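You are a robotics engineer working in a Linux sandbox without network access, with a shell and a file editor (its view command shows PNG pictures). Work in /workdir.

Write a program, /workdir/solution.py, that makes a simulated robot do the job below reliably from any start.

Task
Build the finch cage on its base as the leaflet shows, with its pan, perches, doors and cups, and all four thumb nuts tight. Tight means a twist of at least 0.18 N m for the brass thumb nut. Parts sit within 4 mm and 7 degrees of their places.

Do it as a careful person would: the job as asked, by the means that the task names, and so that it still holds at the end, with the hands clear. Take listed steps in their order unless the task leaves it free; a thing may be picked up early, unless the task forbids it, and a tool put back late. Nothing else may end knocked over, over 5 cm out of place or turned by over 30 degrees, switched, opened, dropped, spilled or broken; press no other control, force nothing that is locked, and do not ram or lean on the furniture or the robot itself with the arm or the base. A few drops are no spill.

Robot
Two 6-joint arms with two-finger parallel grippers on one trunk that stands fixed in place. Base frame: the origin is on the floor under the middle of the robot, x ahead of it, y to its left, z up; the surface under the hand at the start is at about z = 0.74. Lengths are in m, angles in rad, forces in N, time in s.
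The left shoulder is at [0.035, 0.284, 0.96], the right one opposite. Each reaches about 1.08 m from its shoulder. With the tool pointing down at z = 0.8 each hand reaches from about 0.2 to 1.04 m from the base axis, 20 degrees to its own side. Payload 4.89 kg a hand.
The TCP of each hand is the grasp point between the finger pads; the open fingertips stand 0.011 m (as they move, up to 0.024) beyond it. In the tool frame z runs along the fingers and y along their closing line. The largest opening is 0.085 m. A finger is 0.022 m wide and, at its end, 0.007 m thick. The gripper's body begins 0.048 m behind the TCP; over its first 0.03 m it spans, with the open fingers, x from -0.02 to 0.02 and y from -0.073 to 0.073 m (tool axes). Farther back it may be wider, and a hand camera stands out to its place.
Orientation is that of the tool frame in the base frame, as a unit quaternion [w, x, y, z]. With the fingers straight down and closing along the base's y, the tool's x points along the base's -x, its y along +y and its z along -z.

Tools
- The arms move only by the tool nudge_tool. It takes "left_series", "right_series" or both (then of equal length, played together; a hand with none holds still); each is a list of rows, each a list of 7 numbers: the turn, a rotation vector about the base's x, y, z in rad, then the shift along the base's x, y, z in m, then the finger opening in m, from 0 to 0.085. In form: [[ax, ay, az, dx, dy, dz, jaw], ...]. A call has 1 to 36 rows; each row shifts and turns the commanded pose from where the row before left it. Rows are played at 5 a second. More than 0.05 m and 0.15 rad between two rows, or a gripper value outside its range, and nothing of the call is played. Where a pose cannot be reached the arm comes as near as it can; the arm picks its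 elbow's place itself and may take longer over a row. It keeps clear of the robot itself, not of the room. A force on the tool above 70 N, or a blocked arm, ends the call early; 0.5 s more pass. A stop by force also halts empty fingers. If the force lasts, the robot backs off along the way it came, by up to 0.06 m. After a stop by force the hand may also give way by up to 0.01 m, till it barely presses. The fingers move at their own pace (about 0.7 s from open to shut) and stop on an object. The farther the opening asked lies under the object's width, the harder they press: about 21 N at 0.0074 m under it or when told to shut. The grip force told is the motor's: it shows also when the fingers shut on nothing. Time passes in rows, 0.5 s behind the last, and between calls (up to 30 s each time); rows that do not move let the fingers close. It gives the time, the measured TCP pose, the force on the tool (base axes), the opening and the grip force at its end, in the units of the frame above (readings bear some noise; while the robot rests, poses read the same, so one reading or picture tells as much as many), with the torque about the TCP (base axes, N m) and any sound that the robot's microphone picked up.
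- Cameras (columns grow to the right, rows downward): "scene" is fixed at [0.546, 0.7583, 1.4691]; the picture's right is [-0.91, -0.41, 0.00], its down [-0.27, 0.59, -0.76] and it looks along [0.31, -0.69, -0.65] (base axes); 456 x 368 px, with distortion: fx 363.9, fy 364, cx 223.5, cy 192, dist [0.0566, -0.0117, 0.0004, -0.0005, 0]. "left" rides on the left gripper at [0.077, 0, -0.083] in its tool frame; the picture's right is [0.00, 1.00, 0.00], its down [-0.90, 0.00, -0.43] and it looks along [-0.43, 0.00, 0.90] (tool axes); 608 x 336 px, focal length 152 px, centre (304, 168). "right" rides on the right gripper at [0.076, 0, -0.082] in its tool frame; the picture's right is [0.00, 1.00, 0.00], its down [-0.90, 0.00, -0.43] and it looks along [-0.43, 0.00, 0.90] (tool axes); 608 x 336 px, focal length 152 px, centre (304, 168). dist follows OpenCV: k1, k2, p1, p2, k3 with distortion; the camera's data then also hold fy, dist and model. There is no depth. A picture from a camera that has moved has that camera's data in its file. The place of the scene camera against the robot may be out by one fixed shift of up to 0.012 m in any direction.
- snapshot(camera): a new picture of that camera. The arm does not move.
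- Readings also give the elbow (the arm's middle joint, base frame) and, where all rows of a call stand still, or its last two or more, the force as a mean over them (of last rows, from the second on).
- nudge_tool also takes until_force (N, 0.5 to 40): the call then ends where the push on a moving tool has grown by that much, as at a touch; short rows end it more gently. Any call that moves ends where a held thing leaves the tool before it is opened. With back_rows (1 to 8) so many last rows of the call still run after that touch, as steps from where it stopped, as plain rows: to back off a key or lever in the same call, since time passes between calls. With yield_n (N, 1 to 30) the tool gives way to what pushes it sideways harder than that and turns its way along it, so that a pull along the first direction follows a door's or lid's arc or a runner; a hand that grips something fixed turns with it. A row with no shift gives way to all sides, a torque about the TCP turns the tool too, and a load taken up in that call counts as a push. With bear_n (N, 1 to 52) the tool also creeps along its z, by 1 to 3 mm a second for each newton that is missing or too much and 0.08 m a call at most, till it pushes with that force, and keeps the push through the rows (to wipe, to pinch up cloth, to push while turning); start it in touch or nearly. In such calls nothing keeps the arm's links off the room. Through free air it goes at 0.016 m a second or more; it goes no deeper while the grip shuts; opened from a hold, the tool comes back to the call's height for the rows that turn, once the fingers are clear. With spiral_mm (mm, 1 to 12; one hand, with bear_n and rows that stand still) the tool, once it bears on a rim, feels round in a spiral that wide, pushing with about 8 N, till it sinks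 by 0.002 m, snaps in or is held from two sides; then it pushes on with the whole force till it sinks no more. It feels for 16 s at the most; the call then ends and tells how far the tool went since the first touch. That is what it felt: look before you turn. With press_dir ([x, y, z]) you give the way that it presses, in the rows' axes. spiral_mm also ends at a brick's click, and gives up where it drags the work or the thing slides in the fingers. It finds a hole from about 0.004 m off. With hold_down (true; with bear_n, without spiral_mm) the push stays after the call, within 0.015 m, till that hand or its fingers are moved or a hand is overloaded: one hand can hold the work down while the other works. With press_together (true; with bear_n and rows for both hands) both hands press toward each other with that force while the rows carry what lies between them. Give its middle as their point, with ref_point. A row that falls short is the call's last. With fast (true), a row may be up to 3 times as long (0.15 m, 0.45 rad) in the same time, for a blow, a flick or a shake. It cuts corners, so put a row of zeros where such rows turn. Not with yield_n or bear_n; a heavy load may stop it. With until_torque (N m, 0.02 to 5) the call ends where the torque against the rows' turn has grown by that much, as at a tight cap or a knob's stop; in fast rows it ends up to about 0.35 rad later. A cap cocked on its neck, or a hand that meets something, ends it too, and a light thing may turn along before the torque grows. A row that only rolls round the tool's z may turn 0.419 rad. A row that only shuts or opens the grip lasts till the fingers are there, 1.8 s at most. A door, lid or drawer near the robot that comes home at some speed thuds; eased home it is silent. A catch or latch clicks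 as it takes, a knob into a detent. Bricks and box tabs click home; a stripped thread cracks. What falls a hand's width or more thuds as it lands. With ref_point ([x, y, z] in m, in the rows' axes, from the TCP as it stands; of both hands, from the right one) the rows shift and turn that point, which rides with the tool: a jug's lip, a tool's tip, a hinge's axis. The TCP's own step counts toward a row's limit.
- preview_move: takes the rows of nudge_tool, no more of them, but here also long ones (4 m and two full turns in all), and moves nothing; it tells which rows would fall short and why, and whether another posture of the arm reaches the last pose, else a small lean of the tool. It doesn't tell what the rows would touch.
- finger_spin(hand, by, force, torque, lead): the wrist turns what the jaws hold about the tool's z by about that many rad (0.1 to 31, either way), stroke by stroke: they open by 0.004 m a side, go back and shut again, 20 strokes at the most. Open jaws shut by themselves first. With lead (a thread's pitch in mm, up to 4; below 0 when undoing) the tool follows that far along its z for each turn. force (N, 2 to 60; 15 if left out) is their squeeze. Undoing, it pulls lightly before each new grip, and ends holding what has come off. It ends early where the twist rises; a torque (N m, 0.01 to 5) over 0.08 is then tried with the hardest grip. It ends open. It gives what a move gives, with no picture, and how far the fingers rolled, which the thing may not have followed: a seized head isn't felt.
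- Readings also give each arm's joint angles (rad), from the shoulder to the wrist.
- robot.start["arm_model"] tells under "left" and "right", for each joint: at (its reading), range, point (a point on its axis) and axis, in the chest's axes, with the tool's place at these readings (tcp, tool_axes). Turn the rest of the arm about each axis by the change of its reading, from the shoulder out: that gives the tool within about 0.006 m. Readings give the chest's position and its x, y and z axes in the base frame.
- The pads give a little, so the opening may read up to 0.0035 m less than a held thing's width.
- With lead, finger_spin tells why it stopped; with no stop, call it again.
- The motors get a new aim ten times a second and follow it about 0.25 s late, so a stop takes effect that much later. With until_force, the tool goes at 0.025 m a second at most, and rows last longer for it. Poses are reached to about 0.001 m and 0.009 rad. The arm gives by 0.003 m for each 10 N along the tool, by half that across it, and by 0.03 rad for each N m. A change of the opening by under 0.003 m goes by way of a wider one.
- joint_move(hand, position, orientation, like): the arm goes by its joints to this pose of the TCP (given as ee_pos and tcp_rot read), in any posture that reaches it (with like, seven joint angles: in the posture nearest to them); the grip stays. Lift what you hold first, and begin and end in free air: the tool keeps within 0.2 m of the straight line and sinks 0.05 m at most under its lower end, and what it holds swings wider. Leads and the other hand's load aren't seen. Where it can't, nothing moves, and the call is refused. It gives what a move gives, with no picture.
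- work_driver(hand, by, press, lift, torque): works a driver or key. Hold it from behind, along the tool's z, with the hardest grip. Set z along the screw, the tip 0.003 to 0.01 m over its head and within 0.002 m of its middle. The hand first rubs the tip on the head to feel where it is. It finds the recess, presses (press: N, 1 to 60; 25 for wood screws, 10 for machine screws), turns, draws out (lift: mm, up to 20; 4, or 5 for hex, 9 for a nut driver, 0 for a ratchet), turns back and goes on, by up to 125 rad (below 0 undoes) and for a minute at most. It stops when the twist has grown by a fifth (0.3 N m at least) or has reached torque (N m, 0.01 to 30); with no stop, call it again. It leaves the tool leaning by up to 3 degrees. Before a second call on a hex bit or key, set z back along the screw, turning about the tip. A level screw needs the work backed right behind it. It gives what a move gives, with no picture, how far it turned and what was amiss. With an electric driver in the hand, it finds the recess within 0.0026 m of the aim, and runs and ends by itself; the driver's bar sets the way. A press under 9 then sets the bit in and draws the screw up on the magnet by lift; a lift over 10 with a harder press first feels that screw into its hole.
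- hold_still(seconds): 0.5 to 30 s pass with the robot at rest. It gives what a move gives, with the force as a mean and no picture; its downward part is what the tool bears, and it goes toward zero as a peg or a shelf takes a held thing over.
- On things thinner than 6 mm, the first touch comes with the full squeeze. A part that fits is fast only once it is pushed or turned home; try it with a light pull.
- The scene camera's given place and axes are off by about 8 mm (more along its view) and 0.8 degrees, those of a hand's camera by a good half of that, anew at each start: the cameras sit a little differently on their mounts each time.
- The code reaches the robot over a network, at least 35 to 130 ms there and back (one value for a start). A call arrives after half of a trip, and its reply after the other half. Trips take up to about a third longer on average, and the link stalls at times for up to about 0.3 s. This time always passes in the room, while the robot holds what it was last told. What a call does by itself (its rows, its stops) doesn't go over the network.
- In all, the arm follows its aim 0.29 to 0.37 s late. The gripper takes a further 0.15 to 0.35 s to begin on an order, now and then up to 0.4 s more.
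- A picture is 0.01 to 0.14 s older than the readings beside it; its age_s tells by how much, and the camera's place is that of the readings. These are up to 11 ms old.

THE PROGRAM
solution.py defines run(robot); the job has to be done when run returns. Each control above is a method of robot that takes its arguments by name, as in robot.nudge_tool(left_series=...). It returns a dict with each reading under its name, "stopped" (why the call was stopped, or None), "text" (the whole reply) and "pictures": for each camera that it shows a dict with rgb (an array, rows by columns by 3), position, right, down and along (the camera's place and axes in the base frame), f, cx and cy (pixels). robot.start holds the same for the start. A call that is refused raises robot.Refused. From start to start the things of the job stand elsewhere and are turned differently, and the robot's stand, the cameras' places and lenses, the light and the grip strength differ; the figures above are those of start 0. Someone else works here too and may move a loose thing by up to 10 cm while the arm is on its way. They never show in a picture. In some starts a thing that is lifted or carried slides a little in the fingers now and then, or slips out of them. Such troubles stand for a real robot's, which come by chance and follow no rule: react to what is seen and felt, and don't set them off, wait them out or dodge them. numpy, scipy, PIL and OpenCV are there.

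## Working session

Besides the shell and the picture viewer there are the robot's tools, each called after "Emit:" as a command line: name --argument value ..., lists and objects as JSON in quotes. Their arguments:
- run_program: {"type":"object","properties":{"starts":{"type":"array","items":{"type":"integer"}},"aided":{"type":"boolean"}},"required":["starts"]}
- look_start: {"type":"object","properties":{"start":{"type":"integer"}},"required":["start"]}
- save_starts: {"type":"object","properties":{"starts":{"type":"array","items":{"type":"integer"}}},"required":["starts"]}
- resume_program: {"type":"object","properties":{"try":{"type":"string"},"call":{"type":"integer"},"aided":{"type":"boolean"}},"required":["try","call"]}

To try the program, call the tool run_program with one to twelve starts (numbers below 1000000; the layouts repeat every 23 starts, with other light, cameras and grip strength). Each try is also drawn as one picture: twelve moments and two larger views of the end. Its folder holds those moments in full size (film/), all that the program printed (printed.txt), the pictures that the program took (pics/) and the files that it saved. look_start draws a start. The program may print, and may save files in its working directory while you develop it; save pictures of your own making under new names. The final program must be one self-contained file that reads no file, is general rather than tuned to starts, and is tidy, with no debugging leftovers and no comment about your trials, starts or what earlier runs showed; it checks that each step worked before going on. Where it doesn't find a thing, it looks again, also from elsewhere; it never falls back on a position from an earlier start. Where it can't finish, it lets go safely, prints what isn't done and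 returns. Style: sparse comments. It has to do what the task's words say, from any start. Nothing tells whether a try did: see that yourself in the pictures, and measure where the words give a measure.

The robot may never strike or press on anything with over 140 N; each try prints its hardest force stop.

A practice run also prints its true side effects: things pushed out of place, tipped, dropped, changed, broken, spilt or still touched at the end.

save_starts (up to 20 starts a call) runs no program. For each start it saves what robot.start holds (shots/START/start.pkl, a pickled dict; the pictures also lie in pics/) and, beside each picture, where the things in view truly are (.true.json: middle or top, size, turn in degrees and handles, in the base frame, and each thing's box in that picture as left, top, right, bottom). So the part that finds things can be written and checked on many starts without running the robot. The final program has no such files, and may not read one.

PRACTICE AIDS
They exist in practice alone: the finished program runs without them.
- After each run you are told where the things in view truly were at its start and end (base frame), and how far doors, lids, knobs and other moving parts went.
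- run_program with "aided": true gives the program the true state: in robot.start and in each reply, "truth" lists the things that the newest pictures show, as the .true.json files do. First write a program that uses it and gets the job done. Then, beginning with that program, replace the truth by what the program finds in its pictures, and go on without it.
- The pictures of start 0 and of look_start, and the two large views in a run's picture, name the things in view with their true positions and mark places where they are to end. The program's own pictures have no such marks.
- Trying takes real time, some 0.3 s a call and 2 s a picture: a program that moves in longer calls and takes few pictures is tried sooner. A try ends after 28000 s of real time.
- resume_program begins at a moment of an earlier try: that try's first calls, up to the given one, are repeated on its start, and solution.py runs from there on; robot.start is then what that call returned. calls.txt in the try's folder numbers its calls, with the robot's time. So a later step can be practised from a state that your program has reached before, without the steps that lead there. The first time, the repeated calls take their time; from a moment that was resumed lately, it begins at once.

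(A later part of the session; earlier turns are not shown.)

```bash
cd /workdir && cat src/45_find.py src/50_rig.py
```

```text
# ---------------------------------------------------------------- finding

BOARD_HEIGHT = 0.752
LIKELY, SURE = 0.33, 0.5


def calibrate(views, cage, trust, reaches):
    """Fits the base's pose and the cameras' mounts together; trust scales how far they may move."""
    lenses = list(dict.fromkeys(view.lens for view in views))
    sights = []
    for view in views:
        marks, k = shown(view, FIXTURE, cage), 6 + 6 * lenses.index(view.lens)
        if len(marks):
            sights.append((view, lambda x, marks=marks, k=k, lead=inv(view.T) @ cage: (
                marks, inv(twist(x[k:k + 6])) @ lead @ twist(x[:6]))))
    slack = np.r_[8, 8, 4, 0.02, 0.02, 1, [4, 4, 8, 0.6, 0.6, 0.6] * len(lenses)]
    x = align(sights, trust * slack * np.tile(MM_DEG, 1 + len(lenses)), reaches)
    for lens, change in zip(lenses, x[6:].reshape(-1, 6)):
        lens.mount = lens.mount @ twist(change)
    return cage @ twist(x[:6])


def find_base(views, random):
    """The rough pose of the cage's frame and how well the pictures bear it out."""
    x, y, yaw = grid(np.arange(0.65, 1.1, 0.01), np.arange(-0.3, 0.3, 0.01), np.arange(-24, 25, 3)).T
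    poses = shift(np.c_[x, y, np.full(len(x), BOARD_HEIGHT)]) @ rot(Z, yaw)
    judge = functools.partial(likeness, views, thinned(FIXTURE.marks, 150))
    poses, _ = climb(judge, poses, np.eye(4), (5, 5, 1, 0, 0, 1), random, (8, 4, 4), 30)
    for view in views:
        view.lens.mount = np.eye(4)
    cage = calibrate(views, poses[0], 1, (8, 6, 4, 3, 2))
    return cage, agreement(views, FIXTURE, cage)


def learn_board_colour(views, cage):
    points = carry(cage, grid(range(-230, 90, 20), range(-420, 430, 20), [0]) * MM)
    for lens in {view.lens for view in views}:
        tones = [v.sample(v.tones, v.project(points)[None])[0, v.sees(points)] for v in views if v.lens is lens]
        lens.board = np.median(np.vstack(tones), 0)


def ground(cage, xy, height):
    """The points so many mm over the board, or over the table beside it."""
    on_board = (abs(xy) < (0.245, 0.44)).all(1)
    return carry(cage, np.c_[xy, (height + np.where(on_board, 0, TABLE)) * MM])


def best_views(views, point, size, solids, count):
    """The pictures that show most of a thing of this size at this point, from near by."""
    probes = point + np.vstack([0 * Z, 0.7 * size * np.array([X, Y, -X, -Y])]) + 0.005 * Z
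    worth = np.array([v.sees(probes, solids).mean() ** 2 / max(norm(at(v.T) - point), 0.15) for v in views])
    return [views[k] for k in np.argsort(-worth)[:count] if worth[k] > 0.5]


def seeds(views, kind, cage, placed, near=None):
    """Spots in the cage's frame that are worth a search, likeliest first, and the search's half width."""
    xs, ys = np.arange(-0.28, 0.33, 0.004), np.arange(-0.66, 0.62, 0.004)
    xy = grid(xs, ys)
    allowed = np.ones(len(xy), bool) if near is None else norm(xy - carry(inv(cage), near[None])[0, :2]) < 0.16
    if kind.cue is None:
        tiles = (grid(range(len(xs)), range(len(ys))) % 25 == 12).all(1)
        return xy[tiles & allowed], 0.05
    height, width = (12 if kind.size > 0.11 else 35, 25) if kind.cue == "mesh" else (kind.rests[0][1], 3)
    points = ground(cage, xy, height)
    allowed &= Solids(placed).gaps(np.c_[points, np.zeros(len(xy))], 0.01) > 0
    votes = (vote(views, kind.cue, points) * allowed).reshape(len(xs), -1)
    width = 8 if kind.rests is CUP_RESTS else width
    votes = cv2.blur(votes ** (3 if kind.cue == "mesh" else 1), (width, width)).ravel()
    found = []
    while len(found) < 14 and votes.max() > 0.06:
        found.append(xy[votes.argmax()])
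        votes[norm(xy - found[-1]) < 0.015 + 0.3 * kind.size] = 0
    return found, 0.003 + 0.4 * kind.size


def hue(views, kind, T):
    """How well the coloured bits of a part show their colour."""
    if not len(kind.shape.spots):
        return np.ones(T.shape[:-2])
    return vote(views, kind.cue, carry(T, kind.shape.spots)).mean(-1)


def credit(views, kind, T, placed):
    """How far the pictures bear out a part at this pose, from 0 to 1."""
    groups = [agreement(views, kind.shape.only(g), T, placed) for g in np.unique(kind.shape.marks[:, 15])]
    colour = max([hue([view], kind, T) for view in views], default=0)
    return (groups[0] + sum(groups)) / (1 + len(groups)) * min(1, colour / 0.4)


def true_to_type(views, kind, T, placed):
    """Of the poses with the same outline, the one whose telltale features the pictures show."""
    if len(kind.lookalikes) == 1:
        return T
    telltale = kind.shape.only(TELLTALE)
    return max(T @ kind.lookalikes, key=lambda U: agreement(views, telltale, U, placed)
               + np.mean([hue([view], kind, U) for view in views]))


def fit(views, kind, T, placed, slack, pivot, rough):
    """Fits a known or roughly known pose. Gives how well it agrees with the pictures, and the pose."""
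    if rough:
        T = refine(views, kind.shape.only(OUTLINE), T, slack, (rough, 3, 2), placed, pivot)
    T = refine(views, kind.shape, T, slack, (2, 1.5), placed, pivot)
    return credit(views, kind, T, placed), T


def settle(views, kind, T, placed, slack):
    """The fit for a part that lies within about slack mm of T."""
    free = slack * kind.play
    free[2:5] *= kind.wobble
    return fit(views, kind, T, placed, free, shift(kind.centre(T)), 2 * slack if slack > 1.5 else 0)


def close_in(views, kind, poses, random, keep):
    def judge(poses, cell):
        return likeness(views, kind.outline, poses, cell) + 0.5 * hue(views, kind, poses)

    cells = (8, 4, 4, 2, 2) if kind.size > 0.08 else (4, 4, 2, 2) if kind.size > 0.03 else (2, 2)
    jitter = 0.7 * cells[0] * kind.play
    jitter[2:5] *= kind.wobble
    return climb(judge, poses, kind.middle, jitter, random, cells, keep)


def weigh(views, kind, T, placed, slack=1.6):
    T = true_to_type(views, kind, settle(views, kind, T, placed, slack)[1], placed)
    return settle(views, kind, T, placed, 1)


def search(views, kind, cage, placed, random, near=None):
    """Poses at which the pictures may show a part of this kind, with their scores, best first."""
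    spots, spread = seeds(views, kind, cage, placed, near)
    solids, rough, found = Solids(placed), [], []
    for xy in spots:
        chosen = best_views(views, ground(cage, xy[None], kind.rests[0][1])[0], kind.size, solids, 5)
        if len(chosen) > 1:
            poses = kind.resting(cage, xy + random.uniform(-spread, spread, (int(1e5 * spread), 2)), random)
            poses, scores = close_in(chosen[:4], kind, poses, random, 48 if kind.wobble == 1 else 24)
            rough += [(score, T, chosen) for T, score in zip(poses, scores)]
    for _, T, chosen in sorted(rough, key=lambda r: -r[0]):
        rivals = sum(norm(kind.centre(T) - kind.centre(U)) < 0.02 for _, U in found)
        if len(found) < 6 + 3 * KIT[kind] and rivals < 3 and vacant(solids, kind, T):
            score, T = weigh(chosen, kind, T, placed)
            found.append((score - 0.1 * (kind.rests[0][0] is LEVEL and T[2, 2] < 0.1), T))
    distinct = []
    for score, T in sorted(found, key=lambda r: -r[0]):
        if all(norm(kind.centre(T) - kind.centre(U)) > 0.012 + 0.25 * kind.size for _, U in distinct):
            distinct.append((score, T))
    return distinct


def vacant(solids, kind, T):
    """Whether a part could lie there without sharing the place of something else."""
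    gaps = solids.gaps(moved_balls(T, kind.balls), 0.001)
    return (gaps < -0.004).mean() < 0.1 and (gaps < -0.0015).mean() < 0.4


def in_racks(views, kind, cage, placed):
    """The parts of this kind that the pictures show in their holders."""
    found = []
    for rack in kind.racks:
        chosen = best_views(views, kind.centre(cage @ rack), kind.size, Solids(placed), 5)
        found.append(settle(chosen, kind, settle(chosen, kind, cage @ rack, placed, 3)[1], placed, 1))
    return [(score, T) for score, T in found if score > SURE]


# ---------------------------------------------------------------- moving

OPEN = 0.085
ROW_STEP, ROW_SWING = 0.046, 0.14
MARGIN = 0.018
REST = shift((0.62, 0.38, 1.06)) @ leaning(15)
TRUNK = np.array([[0, 0, 0.9, 0.24, 0.22, 0.9, 0]])


class Trouble(Exception):
    pass


class Hand:
    def __init__(self, name):
        self.name, self.side = name, SIDES[name]
        self.rest = mirrored(REST, self.side)
        self.jaw, self.lens = OPEN, Lens()
        self.other = None
        self.held = self.grip = self.thickness = None  # the part, its pose in the tool frame, its width
        self.firm = False

    def read(self, reply):
        w, x, y, z = reply[self.name + "_tcp_rot"]
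        self.T = pose(Rotation.from_quat([x, y, z, w]).as_matrix(), reply[self.name + "_ee_pos"])
        self.width = float(np.clip(reply[self.name + "_width"], 0, OPEN))
        self.force = np.array(reply[self.name + "_force"], float)
        self.torque = np.array(reply[self.name + "_ft_torque"], float)

    def body(self, T, jaws):
        return np.concatenate([gripper_balls(T, jaws), arm_balls(self.side, T)], -2)

    def balls(self, T, jaw=None):
        """The arm, the gripper and its load at these poses."""
        body = self.body(T, self.width if jaw is None else jaw)
        return np.concatenate([body, moved_balls(T @ self.grip, self.held.kind.balls)], -2) if self.held else body

    def strain(self, T, reserve=1):
        """How near the arm is to its limits at these poses; infinite beyond them."""
        q, spare, joints = solve_arm(self.side, T)
        to_limit = np.minimum(q - JOINT_LOW, JOINT_HIGH - q).min(-1)
        forearm = ARM_MIX[:7] @ joints
        tool = carry(T, np.array([[0, 0, 0], [0, 0, -0.09], [0.06, 0, -0.09], [0, 0, -0.18]]))
        folded = norm(forearm[..., None, :] - tool[..., None, :, :]).min((-1, -2)) < 0.11 + 0.01 * reserve
        cost = 0.004 / np.maximum(spare, 0.004) + 0.04 / (np.maximum(to_limit, 0) + 0.04)
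        return np.where((spare > 0.001 + 0.004 * reserve) & (to_limit > 0.025 * reserve) & ~folded, cost, np.inf)

    def effort(self, stages, world):
        """The cost of passing through stages of (poses, openings); infinite where the hand does not fit."""
        cost, room = self.strain(stages[0][0]), np.full(stages[0][0].shape[:-2], 0.03)
        for poses, _ in stages[1:]:
            live = np.isfinite(cost)
            cost[live] = np.maximum(cost[live], self.strain(poses[live]))
        for poses, jaws in stages:
            live = np.isfinite(cost) & (room > 0)
            if live.any():
                balls = self.body(poses[live], np.broadcast_to(jaws, live.shape)[live])
                room[live] = np.minimum(room[live], spare_room(world.gaps(balls)))
        return np.where(room > 0, cost + 0.004 / np.maximum(room, 0.001), np.inf)


def paced(path):
    """Picks rows from a finely divided path, starting and ending gently."""
    dist, angle = apart(path[:-1], path[1:])
    progress = np.r_[0, np.cumsum(np.maximum(dist / ROW_STEP, angle / ROW_SWING))]
    n = int(np.ceil(progress[-1] + 1))
    speed = np.minimum(1, 0.5 + np.minimum(np.arange(n), np.arange(n)[::-1]))
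    rows = []
    for i in np.interp(np.cumsum(speed) / speed.sum() * progress[-1], progress, np.arange(len(path))):
        k = min(int(i), len(path) - 2)
        A, B = path[k], path[k + 1]
        rows.append(pose((turn((i - k) * rotvec(B @ inv(A))) @ A)[:3, :3], at(A) + (i - k) * (at(B) - at(A))))
    return np.array(rows)


def route(hand, goal, jaw, world, random):
    """Rows that take the hand to the goal through free air, or None."""
    ends = np.array([hand.T, goal])

    def leg(A, B):
        a, b = solve_arm(hand.side, np.array([A, B]))[0]
        count = 3 + int(abs(a - b) @ (0.9, 0.9, 0.6, 0.4, 0.4, 0.15) / 0.025)
        return np.array([A, *tool_pose(hand.side, np.linspace(a, b, count)[1:-1]), B])

    near_ends = hand.balls(ends, jaw)
    at_ends = world.gaps(near_ends, MARGIN)

    def clear(poses):
        balls = hand.balls(poses, jaw)
        moved = norm(balls[:, None, :, :3] - near_ends[:, :, :3])
        least = np.minimum(0.7 * at_ends, at_ends - 0.001).min(1)[:, None]
        needed = np.minimum((least + 0.16 * moved).min(1), MARGIN)
        return np.isfinite(hand.strain(poses, 0)) & (world.gaps(balls, MARGIN) >= needed).all(1)

    direct = leg(*ends)
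    if clear(direct[1:]).all():
        return paced(direct)
    anchors = direct[[0, len(direct) // 2, -1]]
    stops = [shift(up * Z) @ backed(anchors, back) for up, back in grid((0, 0.04, 0.1, 0.18), (0, 0.04, 0.1))[1:]]
    strays = shift(random.uniform((-0.2, -0.12, 0), (0.03, 0.12, 0.22), (12, 1, 3))) @ anchors
    stops = np.concatenate([*stops, *strays, [hand.rest, shift(0.1 * Z) @ hand.rest]])
    stops = np.concatenate([ends, stops[clear(stops)]])
    joints = solve_arm(hand.side, stops)[0]
    cost = cdist(at(stops), at(stops)) + 0.15 * cdist(joints, joints) + 0.03
    legs = {}
    for _ in range(400):
        after = dijkstra(cost, indices=1, return_predecessors=True)[1]
        if after[0] < 0:
            return None
        chain = [0]
        while chain[-1] != 1:
            chain.append(after[chain[-1]])
        for a, b in itertools.pairwise(chain):
            if (a, b) not in legs:
                legs[a, b] = leg(stops[a], stops[b])
                if not clear(legs[a, b][1:]).all():
                    cost[a, b] = cost[b, a] = np.inf
                    break
        else:
            return np.concatenate([paced(legs[pair]) for pair in itertools.pairwise(chain)])
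    return None


def viewpoints(hand, points, eyes, world):
    """The worth and the tool pose of looks at these points that add to the looks from eyes, best first."""
    centre = (points.min(0) + points.max(0)) / 2
    heading, dip, far, roll = grid(range(-160, 161, 20), (15, 30, 45, 60, 80), (1, 1.3, 1.8), (0, -60, 60)).T
    aim = leaning(90 - dip, heading) @ rot(Z, roll)
    sight, distance = aim[:, :3, 2], far * max(0.14, 1.7 * norm(points - centre).max())
    places = centre - sight * distance[:, None]
    tools = shift(places) @ aim @ rot(Y, 7) @ shift(-at(CAMERA))
    face = np.sqrt(((sight @ np.linalg.inv(np.cov(points.T) + 0.012**2 * np.eye(3))) * sight).sum(1))
    travel = abs(solve_arm(hand.side, tools)[0] - solve_arm(hand.side, hand.T)[0]).max(1)
    worth = face / face.max() * np.where(dip < 20, 0.7, 1) / far / (1 + 0.2 * travel + 0.3 * hand.strain(tools))
    for eye in eyes:
        worth *= np.clip(norm(np.cross(sight, unit(centre - eye))) / 0.85, 0.05, 1)
    ways = []
    for batch in np.array_split(np.argsort(-worth), 24):
        if worth[batch[0]] > max([way[0] for way in ways], default=0):
            gaps = [world.gaps(hand.body(tools[batch], jaw)).min(1) for jaw in (0, hand.width)]
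            for k in batch[np.minimum(*gaps) > MARGIN + 0.002]:
                ways.append((worth[k] * (1 - world.hide(places[k], points).mean()) ** 2, tools[k]))
    return sorted([way for way in ways if way[0] > 0], key=lambda way: -way[0])


class Rig:
    """The two arms and their cameras among the things that they have to keep clear of."""

    def __init__(self, robot):
        self.robot = robot
        self.hands = left, right = Hand("left"), Hand("right")
        left.other, right.other = right, left
        self.cage = None
        self.unseen = [(np.array([[1, 0, 0.7, 0.45, 0.9, 0.2, 0]]), np.eye(4))]  # where unfound things may stand
        self.parts = [Part(kind) for kind, count in KIT.items() for _ in range(count)]
        self.random = np.random.default_rng(0)
        for hand in self.hands:
            hand.read(robot.start)

    def placed(self, *without):
        skip = [*without, *(hand.held for hand in self.hands)]
        fixed = [] if self.cage is None else [(FIXTURE.boxes, self.cage), (LEAFLET.boxes, self.cage @ LEAFLET_POSE)]
        return [(TRUNK, np.eye(4)), *self.unseen, *fixed] + [
            (p.kind.shape.boxes, p.T) for p in self.parts if p.T is not None and p not in skip]

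    def world(self, hand, *without, other_at=None):
        other = hand.other
        return Solids(self.placed(*without), other.balls(other.T if other_at is None else other_at))

    def play(self, hand, path, jaws=None, **options):
        """Takes the hand through these poses, one a row. Tells whether it stopped early."""
        path = np.array([hand.T, *path])
        jaws = np.clip(np.broadcast_to(hand.jaw if jaws is None else jaws, len(path) - 1), 0, OPEN)
        series = np.c_[rotvec(path[1:] @ inv(path[:-1])), np.diff(at(path), axis=0), jaws].round(7)
        hand.jaw = float(jaws[-1])
        for rows in np.array_split(series, -(-len(series) // 36)):
            try:
                reply = self.robot.nudge_tool(**{hand.name + "_series": rows.tolist()}, **options)
            except self.robot.Refused as refusal:
                raise Trouble(f"a move was refused ({refusal})") from refusal
            for each in self.hands:
                each.read(reply)
            if reply["stopped"]:
                break
        log_move(self, hand, path, reply, options)  #D
        for each in self.hands:
            if each.held and not feels_like(each.width, each.thickness):
                part, each.held = each.held, None
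                part.T, part.fell_from = None, part.kind.centre(each.T @ each.grip)
                raise Trouble(f"the {part.kind.name} slipped out of the fingers")
        return bool(reply["stopped"])

    def travel(self, hand, goal, jaw=None):
        """Moves through free air if there is a way, with the narrower of the two openings meanwhile."""
        jaw = hand.jaw if jaw is None else jaw
        rows = route(hand, goal, hand.width if hand.held else min(jaw, hand.jaw), self.world(hand), self.random)
        if rows is None:
            return False
        jaws = [min(jaw, hand.jaw)] * len(rows)
        if jaw < hand.jaw:
            rows, jaws = [hand.T, *rows], [jaw, *jaws]
        elif jaw > hand.jaw:
            rows, jaws = [*rows, rows[-1]], [*jaws, jaw]
        stopped = self.play(hand, rows, jaws)
        dist, angle = apart(hand.T, goal)
        if stopped or dist > 0.01 or angle > 0.06:
            raise Trouble(f"the {hand.name} hand was held up on its way")
        return True

    def go(self, hand, goal, jaw=None):
        if not self.travel(hand, goal, jaw):
            if hand.other.held or not (self.travel(hand.other, hand.other.rest) and self.travel(hand, goal, jaw)):
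                raise Trouble(f"the {hand.name} hand has no free way")

    def park(self, hand):
        if apart(hand.T, hand.rest)[0] > 0.012:
            self.go(hand, hand.rest)

    def slide(self, hand, goal, step=0.02, **options):
        """Moves in a line, as far as the arm reaches."""
        path = between(hand.T, goal, step, 0.08)
        return self.play(hand, path[:max(1, np.cumprod(np.isfinite(hand.strain(path, 0))).sum())], **options)

    def feel(self, hand, goal, force, step=0.003):
        """Moves in a line till something is touched. Tells whether it was."""
        return self.slide(hand, goal, step, until_force=force, yield_n=30)

    def creep(self, hand, goal, within=0.0004):
        for _ in range(4):
            dist, angle = apart(hand.T, goal)
            if dist > within or angle > 0.006:
                self.slide(hand, goal, 0.006, yield_n=30)

    def set_jaw(self, hand, jaw):
        self.play(hand, [hand.T], jaw)

    def snap(self, hand):
        picture = self.robot.snapshot(camera=hand.name)["pictures"][hand.name]
        return View(picture, hand.lens, np.vstack([h.body(h.T, h.width) for h in self.hands]))

    def aim(self, hand, points, eyes=(), other_at=None):
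        """Sends the hand to look at the points. Tells whether it found a place to do so."""
        ways = viewpoints(hand, points, eyes, self.world(hand, other_at=other_at))
        return any(self.travel(hand, tool) for _, tool in ways[:6:2])

    def look(self, points, count):
        side = np.sign(carry(inv(self.cage), points)[:, 1].mean() + self.cage[1, 3] / 2 + 1e-6)
        views = []
        for hand in sorted(self.hands, key=lambda hand: hand.side != side):
            if len(views) < count:
                self.park(hand.other)
            while len(views) < count and self.aim(hand, points, [at(view.T) for view in views]):
                views.append(self.snap(hand))
        return views


def feels_like(opening, width):
    return opening > max(width - 0.005, 0.2 * width)
```

```bash
cd /workdir && cat src/60_scout.py src/70_handle.py
```

```text
# ---------------------------------------------------------------- looking around

LOOKOUTS = [(760, 220, 1090, 20, 0, 0), (660, 300, 1120, 30, -15, 0), (800, 300, 1130, 25, -30, 0)]
# The left camera's places in the cage's frame, with the tool's lean, heading and roll.
TOUR = [(-220, 200, 260, 0, 0, 0), (-220, 160, 195, 55, -15, 0), (-200, 0, 215, 45, -10, 0),
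        (-130, 20, 300, 10, -20, -70), (-60, 220, 270, 35, -60, -25), (-60, 130, 320, 25, -20, 75),
        (20, 290, 280, 35, 0, 0), (-20, 480, 265, 25, 0, 0), (-130, 430, 270, 5, 0, 0),
        (-235, 500, 265, 0, 0, 0), (-170, 330, 280, 0, 0, 80)]


class Scout(Rig):
    """Finds the base and keeps track of the loose parts."""

    def survey(self):
        views = [self.snap(hand) for hand in self.hands]
        for x, y, z, *angles in LOOKOUTS:
            for hand in self.hands:
                self.go(hand, mirrored(mm(x, y, z) @ leaning(*angles), hand.side))
                views.append(self.snap(hand))
            cage, score = find_base(views, self.random)
            log("base", score, at(cage) * 1e3)  #D
            if score > LIKELY:
                break
        else:
            raise Trouble("the cage's base is not to be seen")
        self.cage = cage
        views += self.tour()
        self.cage = calibrate(views, calibrate(views, cage, 0.6, (5, 3, 2)), 0.3, (2, 1.5))
        log("cage", at(self.cage) * 1e3, rotvec(self.cage) * 1e3, agreement(views, FIXTURE, self.cage))  #D
        learn_board_colour(views, self.cage)
        self.unseen = []
        self.take_stock(views)

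    def tour(self):
        views = []
        for hand in self.hands:
            self.park(hand.other)
            for x, y, z, *angles in TOUR:
                tool = self.cage @ mirrored(mm(x, y, z) @ leaning(*angles) @ shift(-at(CAMERA)), hand.side)
                tools = shift(-0.03 * np.arange(4)[:, None] * X) @ tool
                free = np.isfinite(hand.strain(tools)) & (self.world(hand).gaps(hand.balls(tools)).min(1) > 0.012)
                if free.any():
                    self.go(hand, tools[free][0])
                    views.append(self.snap(hand))
        return views

    def take_stock(self, views):
        for kind, count in KIT.items():
            parts = [part for part in self.parts if part.kind is kind]
            for (score, T), part in zip(in_racks(views, kind, self.cage, self.placed()), parts):
                log("rack", kind.name, score)  #D
                part.T = T
            missing = [part for part in parts if part.T is None]
            if missing:
                found = search(views, kind, self.cage, self.placed(), self.random)
                log("stock", kind.name, *[show(self, kind, *f) for f in found[:count + 1]])  #D
                for (score, T), part in zip(found, missing):
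                    part.T = T if score > LIKELY else None

    def inspect(self, part, guess, near):
        """Looks closely at where the part may be. Gives the score and pose of the best find, and the pictures."""
        kind = part.kind
        part.T = guess
        around = carry(shift(near), at(rot(Z, range(0, 360, 30)) @ mm(90, 0, 0)))
        views = self.look(around, 3) if guess is None else self.look(kind.points(guess), 2)
        placed = self.placed(part)
        score, T = (0, None) if guess is None else settle(views, kind, guess, placed, 2)
        log("track", kind.name, show(self, kind, score, T))  #D
        if score < SURE or kind in (DOOR, END):
            found = search(views, kind, self.cage, placed, self.random, near)
            log("near", *[show(self, kind, *f) for f in found[:2]])  #D
            if found and found[0][0] > score + 0.03:
                score, T = found[0]
        return score, T, views

    def locate(self, part):
        """Finds a loose part where it was last seen, or else anywhere. Gives close pictures of it."""
        kind, toured = part.kind, False
        leads = [] if part.T is None else [(part.T, kind.centre(part.T))]
        if part.fell_from is not None:
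            leads.append((None, ground(self.cage, carry(inv(self.cage), part.fell_from[None])[:, :2], 10)[0]))
        elif leads:
            leads.append((None, leads[0][1]))
        part.fell_from = None
        for _ in range(9):
            if not leads and not toured:
                part.T, toured = None, True
                found = search(self.tour(), kind, self.cage, self.placed(), self.random)
                log("tour", *[show(self, kind, *f) for f in found[:4]])  #D
                leads = [(T, kind.centre(T)) for _, T in found[:3]]
            if not leads:
                break
            guess, near = leads.pop(0)
            score, T, views = self.inspect(part, guess, near)
            if score > LIKELY and guess is not None and norm(kind.centre(T) - near) < 0.02:
                part.T = T
                return views
            if score > LIKELY:
                leads.insert(0, (T, kind.centre(T)))
        part.T = None
        raise Trouble(f"a {kind.name} is not to be found")

    def confirm(self, hand, part, views):
        """A last look from where the hand starts for the part."""
        view, placed = self.snap(hand), self.placed(part)
        before = credit(views, part.kind, part.T, placed)
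        part.T = settle([*views, view], part.kind, part.T, placed, 1)[1]
        visible = len(shown(view, part.kind.shape, part.T, placed)) > 0.3 * len(part.kind.shape.marks)
        log("confirm", before, visible, show(self, part.kind, credit([view], part.kind, part.T, placed), part.T))  #D
        if visible and credit([view], part.kind, part.T, placed) < 0.5 * before:
            raise Trouble(f"the {part.kind.name} is no longer where it was")

    def measure(self, hand, views):
        """Updates how the part sits in the fingers. Gives how well the pictures agree."""
        kind, T, placed = hand.held.kind, hand.T @ hand.grip, self.placed()
        pivot = backed(hand.T, PAD * MM - fingertip(hand.width))
        slack = np.r_[2, 0.6, 2, np.array([2, 3, 2]) * min(1, kind.size / 0.05)]
        score, best = fit(views, kind, T, placed, slack, pivot, 6)
        first = score  #D
        if score < 0.62:
            poses = pivot @ twist(self.random.normal(size=(2000, 6)) * (6, 0.5, 6, 3, 12, 3) * MM_DEG) @ inv(pivot) @ T
            for U in poses[np.argsort(-likeness(views, kind.outline, poses, 4))[:5]]:
                rival, U = fit(views, kind, U, placed, slack, pivot, 4)
                score, best = max((score, best), (rival - 0.06, U), key=lambda f: f[0])
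        D = inv(pivot) @ best @ inv(T) @ pivot; log("inhand", len(views), first, score, at(D) * 1e3, rotvec(D) / DEG)  #D
        hand.grip = inv(hand.T) @ best
        return score

    def watch(self, hand, poses):
        """Sends the other hand to look at the held part, out of the way of these poses."""
        self.aim(hand.other, hand.held.kind.points(hand.T @ hand.grip), [at(hand.T @ CAMERA)],
                 np.array([hand.T, *poses]))

    def snap_both(self):
        return [self.snap(hand) for hand in self.hands]


# ---------------------------------------------------------------- handling

SQUEEZE, RELEASE = 0.012, 0.011
RELAY_COST = 5
MEETING_POINTS = np.array([(-185, 0, 130), (-175, 0, 210), (-160, 0, 300)]) * MM
MEETING_TURNS = leaning(*grid((10, 35, 60, 85, 105), range(-120, 31, 25), range(0, 360, 30)).T)


def stages_to_take(T, grips):
    return [(T, grips["opening"]), (T, grips["width"]), (backed(T, APPROACH / 2), grips["opening"]),
            (backed(T, APPROACH), grips["opening"])]


def stages_to_leave(T, width):
    return [(T, width), *[(backed(T, share * APPROACH), width + RELEASE) for share in (0, 0.5, 1)]]


class Handler(Scout):
    """Gets a part into a hand in such a way that it can be built in."""

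    def target(self, seat):
        return (seat.host.part.T @ inv(seat.host.T) if seat.host else self.cage) @ seat.T

    def berths(self, hand, part, seat, tools, widths):
        """The cost of building the part in, for each tool pose on it and each of its twins."""
        T, width, R = self.target(seat) @ part.kind.twins @ tools[:, None], widths[:, None], self.cage[:3, :3]
        stages = stages_to_leave(T, width) + [(shift(R @ seat.hover) @ T, width)]
        stages += [(shift(-run * R @ seat.way) @ T, width) for run in np.arange(seat.run + 0.004, 0.01, -0.03)]
        if part.kind is NUT:
            stages += [(about(at(self.target(seat)), rot(Z, -angle)) @ T, width + RELEASE) for angle in (30, 60)]
        return hand.effort(stages, self.world(hand, part, other_at=hand.other.rest))

    def building_costs(self, part, seats):
        """For each hand, the cost of building the part in with each of its grips."""
        grips = part.kind.grips
        firm = grips[grips["firm"]]
        costs = {hand: np.full(len(grips), np.inf) for hand in self.hands}
        for hand in self.hands:
            costs[hand][grips["firm"]] = np.min(
                [self.berths(hand, part, seat, firm["held"], firm["width"]).min(1) for seat in seats], 0)
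        return costs

    def meetings(self, giver, part, hold, width, wishes):
        """Yields ways for the other hand to take the part: the giver's pose, a grip and a twin."""
        kind, taker = part.kind, giver.other
        grips = kind.grips
        straight = apart(grips["tool"], grips["held"])[1] < 0.01
        index, twin = np.nonzero(np.outer(straight & np.isfinite(wishes), np.ones(len(kind.twins))))
        cost, tools = (wishes + grips["cost"])[index], hold @ kind.twins[twin] @ grips["tool"][index]
        if not len(index):
            return
        fingers = Solids([], [gripper_balls(T, jaw) for T, jaw in stages_to_leave(np.eye(4), width)[:3]])
        room = np.min([fingers.gaps(gripper_balls(T, jaws)).min(1) for T, jaws in stages_to_take(tools, grips[index])], 0)
        cost = np.where(room > 0.005, cost + 0.012 / np.maximum(room, 0.005), np.inf)
        world = Solids(self.placed(part))
        places = shift(carry(self.cage, MEETING_POINTS))[:, None] @ mirrored(MEETING_TURNS, giver.side)
        places = np.array([giver.T, *places.reshape(-1, 4, 4) @ shift(-kind.centre(hold))])
        ease = giver.effort(stages_to_leave(places, width)[1::2], world) + 3 * places[:, 2, 3]
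        ease[world.gaps(moved_balls(places @ hold, thinned(kind.balls, 50))).min(1) < 0.025] = np.inf
        ease[0] += -1 if giver.held and cdist(at(places[:1]), at(places[1:])).min() < 0.005 else np.inf
        places, ease = places[np.isfinite(ease)], ease[np.isfinite(ease)]
        for batch in np.array_split(np.argsort(cost)[:min(np.isfinite(cost).sum(), 90)], 3):
            total = cost[batch, None] + ease + taker.strain(places @ tools[batch, None])
            for row in np.argsort(total.min(1, initial=np.inf)):
                k, best = batch[row], np.argsort(total[row])[:20]
                stages = stages_to_take(places[best] @ tools[k], grips[index[k]])
                fits = np.isfinite(total[row, best] + taker.effort(stages, world))
                for place in places[best[fits]]:
                    if arms_apart(giver, place, taker, place @ tools[k]):
                        yield place, grips[index[k]], kind.twins[twin[k]]
                        break

    def relay(self, giver, part, hold, width, costs, passes):
        """The first of so many hand-overs that end in a grip fit for building, or None."""
        if passes == 1:
            return next(self.meetings(giver, part, hold, width, costs[giver.other]), None)
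        ways = self.meetings(giver, part, hold, width, self.random.uniform(0, 0.5, len(part.kind.grips)))
        for place, grip, twin in itertools.islice(ways, 8):
            if self.relay(giver.other, part, inv(grip["held"]), grip["width"], costs, 1):
                return place, grip, twin
        return None

    def plan_pick(self, part, costs):
        """The cost, hand, grip and twin with which to pick a loose part up, or None."""
        grips, options = part.kind.grips, []
        T = part.T @ part.kind.twins @ grips["tool"][:, None]
        stages = stages_to_take(T, grips[:, None]) + [(shift(0.04 * Z) @ T, grips["width"][:, None])]
        for hand in self.hands:
            cost = hand.effort(stages, self.world(hand, part, other_at=hand.other.rest)) + grips["cost"][:, None]
            for miss in part.misses:
                dist, angle = apart(T, miss)
                cost += 1.5 * np.exp(-dist / 0.02 - angle / 0.5)
            total = cost.min(1) + np.minimum(costs[hand], RELAY_COST)
            options += [(total[k], hand, k, cost[k].argmin()) for k in np.flatnonzero(np.isfinite(total))]
        options.sort(key=lambda option: option[0])
        for passes, count in ((1, 8), (2, 3)):
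            for rank, (cost, hand, k, twin) in enumerate(options):
                if np.isfinite(costs[hand][k]) or rank < count and self.relay(
                        hand, part, inv(grips[k]["held"]), grips[k]["width"], costs, passes):
                    return cost, hand, grips[k], part.kind.twins[twin]
        return None

    def close_on(self, hand, part, tool, grip):
        """From just before it, takes hold of the part; backs off if that fails."""
        start = hand.T
        self.feel(hand, tool, 4, 0.005)
        if apart(hand.T, tool)[0] < 0.003:
            self.set_jaw(hand, grip["width"] - SQUEEZE)
            leeway = 0.004 + 0.03 * apart(grip["tool"], grip["held"])[1]
            if feels_like(hand.width, grip["width"]) and hand.width < grip["width"] + leeway:
                hand.held, hand.grip = part, inv(hand.T) @ tool @ inv(grip["held"])
                hand.thickness, hand.firm = grip["width"], grip["firm"]
                return
            self.set_jaw(hand, grip["opening"])
        part.misses.append(tool)
        self.slide(hand, start, 0.01)
        raise Trouble(f"the fingers did not get hold of the {part.kind.name}")

    def let_go(self, hand):
        hand.held = None
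        self.set_jaw(hand, hand.width + RELEASE)
        self.slide(hand, backed(hand.T, APPROACH), 0.012)

    def pick_up(self, seats):
        loose = [part for part in self.parts if part.kind is seats[0].kind and not part.built]
        part = min(loose, key=lambda p: (p.fell_from is None, p.T is None, len(p.misses) // 2,
                                         0 if p.T is None else norm(at(p.T) - at(self.target(seats[0])))))
        views = self.locate(part)
        plan = self.plan_pick(part, self.building_costs(part, seats))
        if plan is None:
            part.misses += [np.eye(4)] * 2
            raise Trouble(f"no hand can get at the {part.kind.name}")
        _, hand, grip, twin = plan
        log("pick", part.kind.name, hand.name, plan[0], show_grip(self, grip, part.T @ twin))  #D
        self.park(hand.other)
        self.go(hand, backed(part.T @ twin @ grip["tool"], APPROACH), grip["opening"])
        self.confirm(hand, part, views)
        self.close_on(hand, part, part.T @ twin @ grip["tool"], grip)
        lifts = shift(np.arange(0.04, 0.15, 0.02)[:, None] * Z) @ hand.T
        room = self.world(hand).gaps(hand.balls(lifts), 0.012).min(1)
        self.slide(hand, lifts[np.where(np.isfinite(hand.strain(lifts)), room, -1).argmax()], 0.008)
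        self.measure(hand, [self.snap(hand)])
        return hand

    def hand_over(self, giver, seats):
        part, taker = giver.held, giver.other
        costs = self.building_costs(part, seats)
        for attempt in range(3):
            plan = (self.relay(giver, part, giver.grip, giver.width, costs, 1)
                    or self.relay(giver, part, giver.grip, giver.width, costs, 2))
            if plan is None:
                self.set_down(giver)
                raise Trouble(f"the {part.kind.name} could not be passed on")
            place, grip, twin = plan
            log("meet", at(inv(self.cage) @ place) * 1e3, place[:3, 2], show_grip(self, grip, place @ giver.grip @ twin))  #D
            if attempt and np.allclose(place, giver.T):
                break
            self.park(taker)
            self.go(giver, place)
            self.watch(giver, [])
            views = self.snap_both()
            self.measure(giver, views)
        self.go(taker, backed(giver.T @ giver.grip @ twin @ grip["tool"], APPROACH), grip["opening"])
        self.measure(giver, [*views, self.snap(taker)])
        self.close_on(taker, part, giver.T @ giver.grip @ twin @ grip["tool"], grip)
        self.let_go(giver)
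        self.measure(taker, self.snap_both())
        self.park(giver)
        return taker

    def set_down(self, hand):
        """Lays the held part on a free patch of the work board."""
        part, world = hand.held, self.world(hand)
        spots = part.kind.resting(self.cage, self.random.uniform((-0.21, -0.4), (0.1, 0.4), (1500, 2)), self.random)
        spots = spots @ self.random.choice(part.kind.twins, len(spots))
        lowest = carry(inv(self.cage) @ spots, part.kind.balls[:, :3])[..., 2].min(1)
        tools = shift((0.003 - lowest)[:, None] * Z) @ spots @ inv(hand.grip)
        above = shift(0.035 * Z) @ tools
        cost = hand.effort(stages_to_leave(tools, hand.width) + [(above, hand.width)], world)
        cost += 30 * part.kind.centre(tools @ hand.grip)[:, 2] - spots[:, 2, 2]
        cost[world.gaps(moved_balls(above @ hand.grip, part.kind.balls), 0.04).min(1) < 0.033] = np.inf
        if np.isfinite(cost.min()):
            self.go(hand, above[cost.argmin()])
        self.feel(hand, shift(-0.3 * Z) @ hand.T, 3, 0.005)
        part.T, part.fell_from = None, part.kind.centre(hand.T @ hand.grip)
        self.let_go(hand)


def arms_apart(one, T, other, U):
    a, b = (h.body(backed(V, np.array([0, APPROACH])), 0.05) for h, V in ((one, T), (other, U)))
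    pairs = ((a[:, -len(ARM_RADII):], b), (b[:, -len(ARM_RADII):], a))
    return all(Solids([], body).gaps(arm).min() > 0.025 for arm, body in pairs)
```

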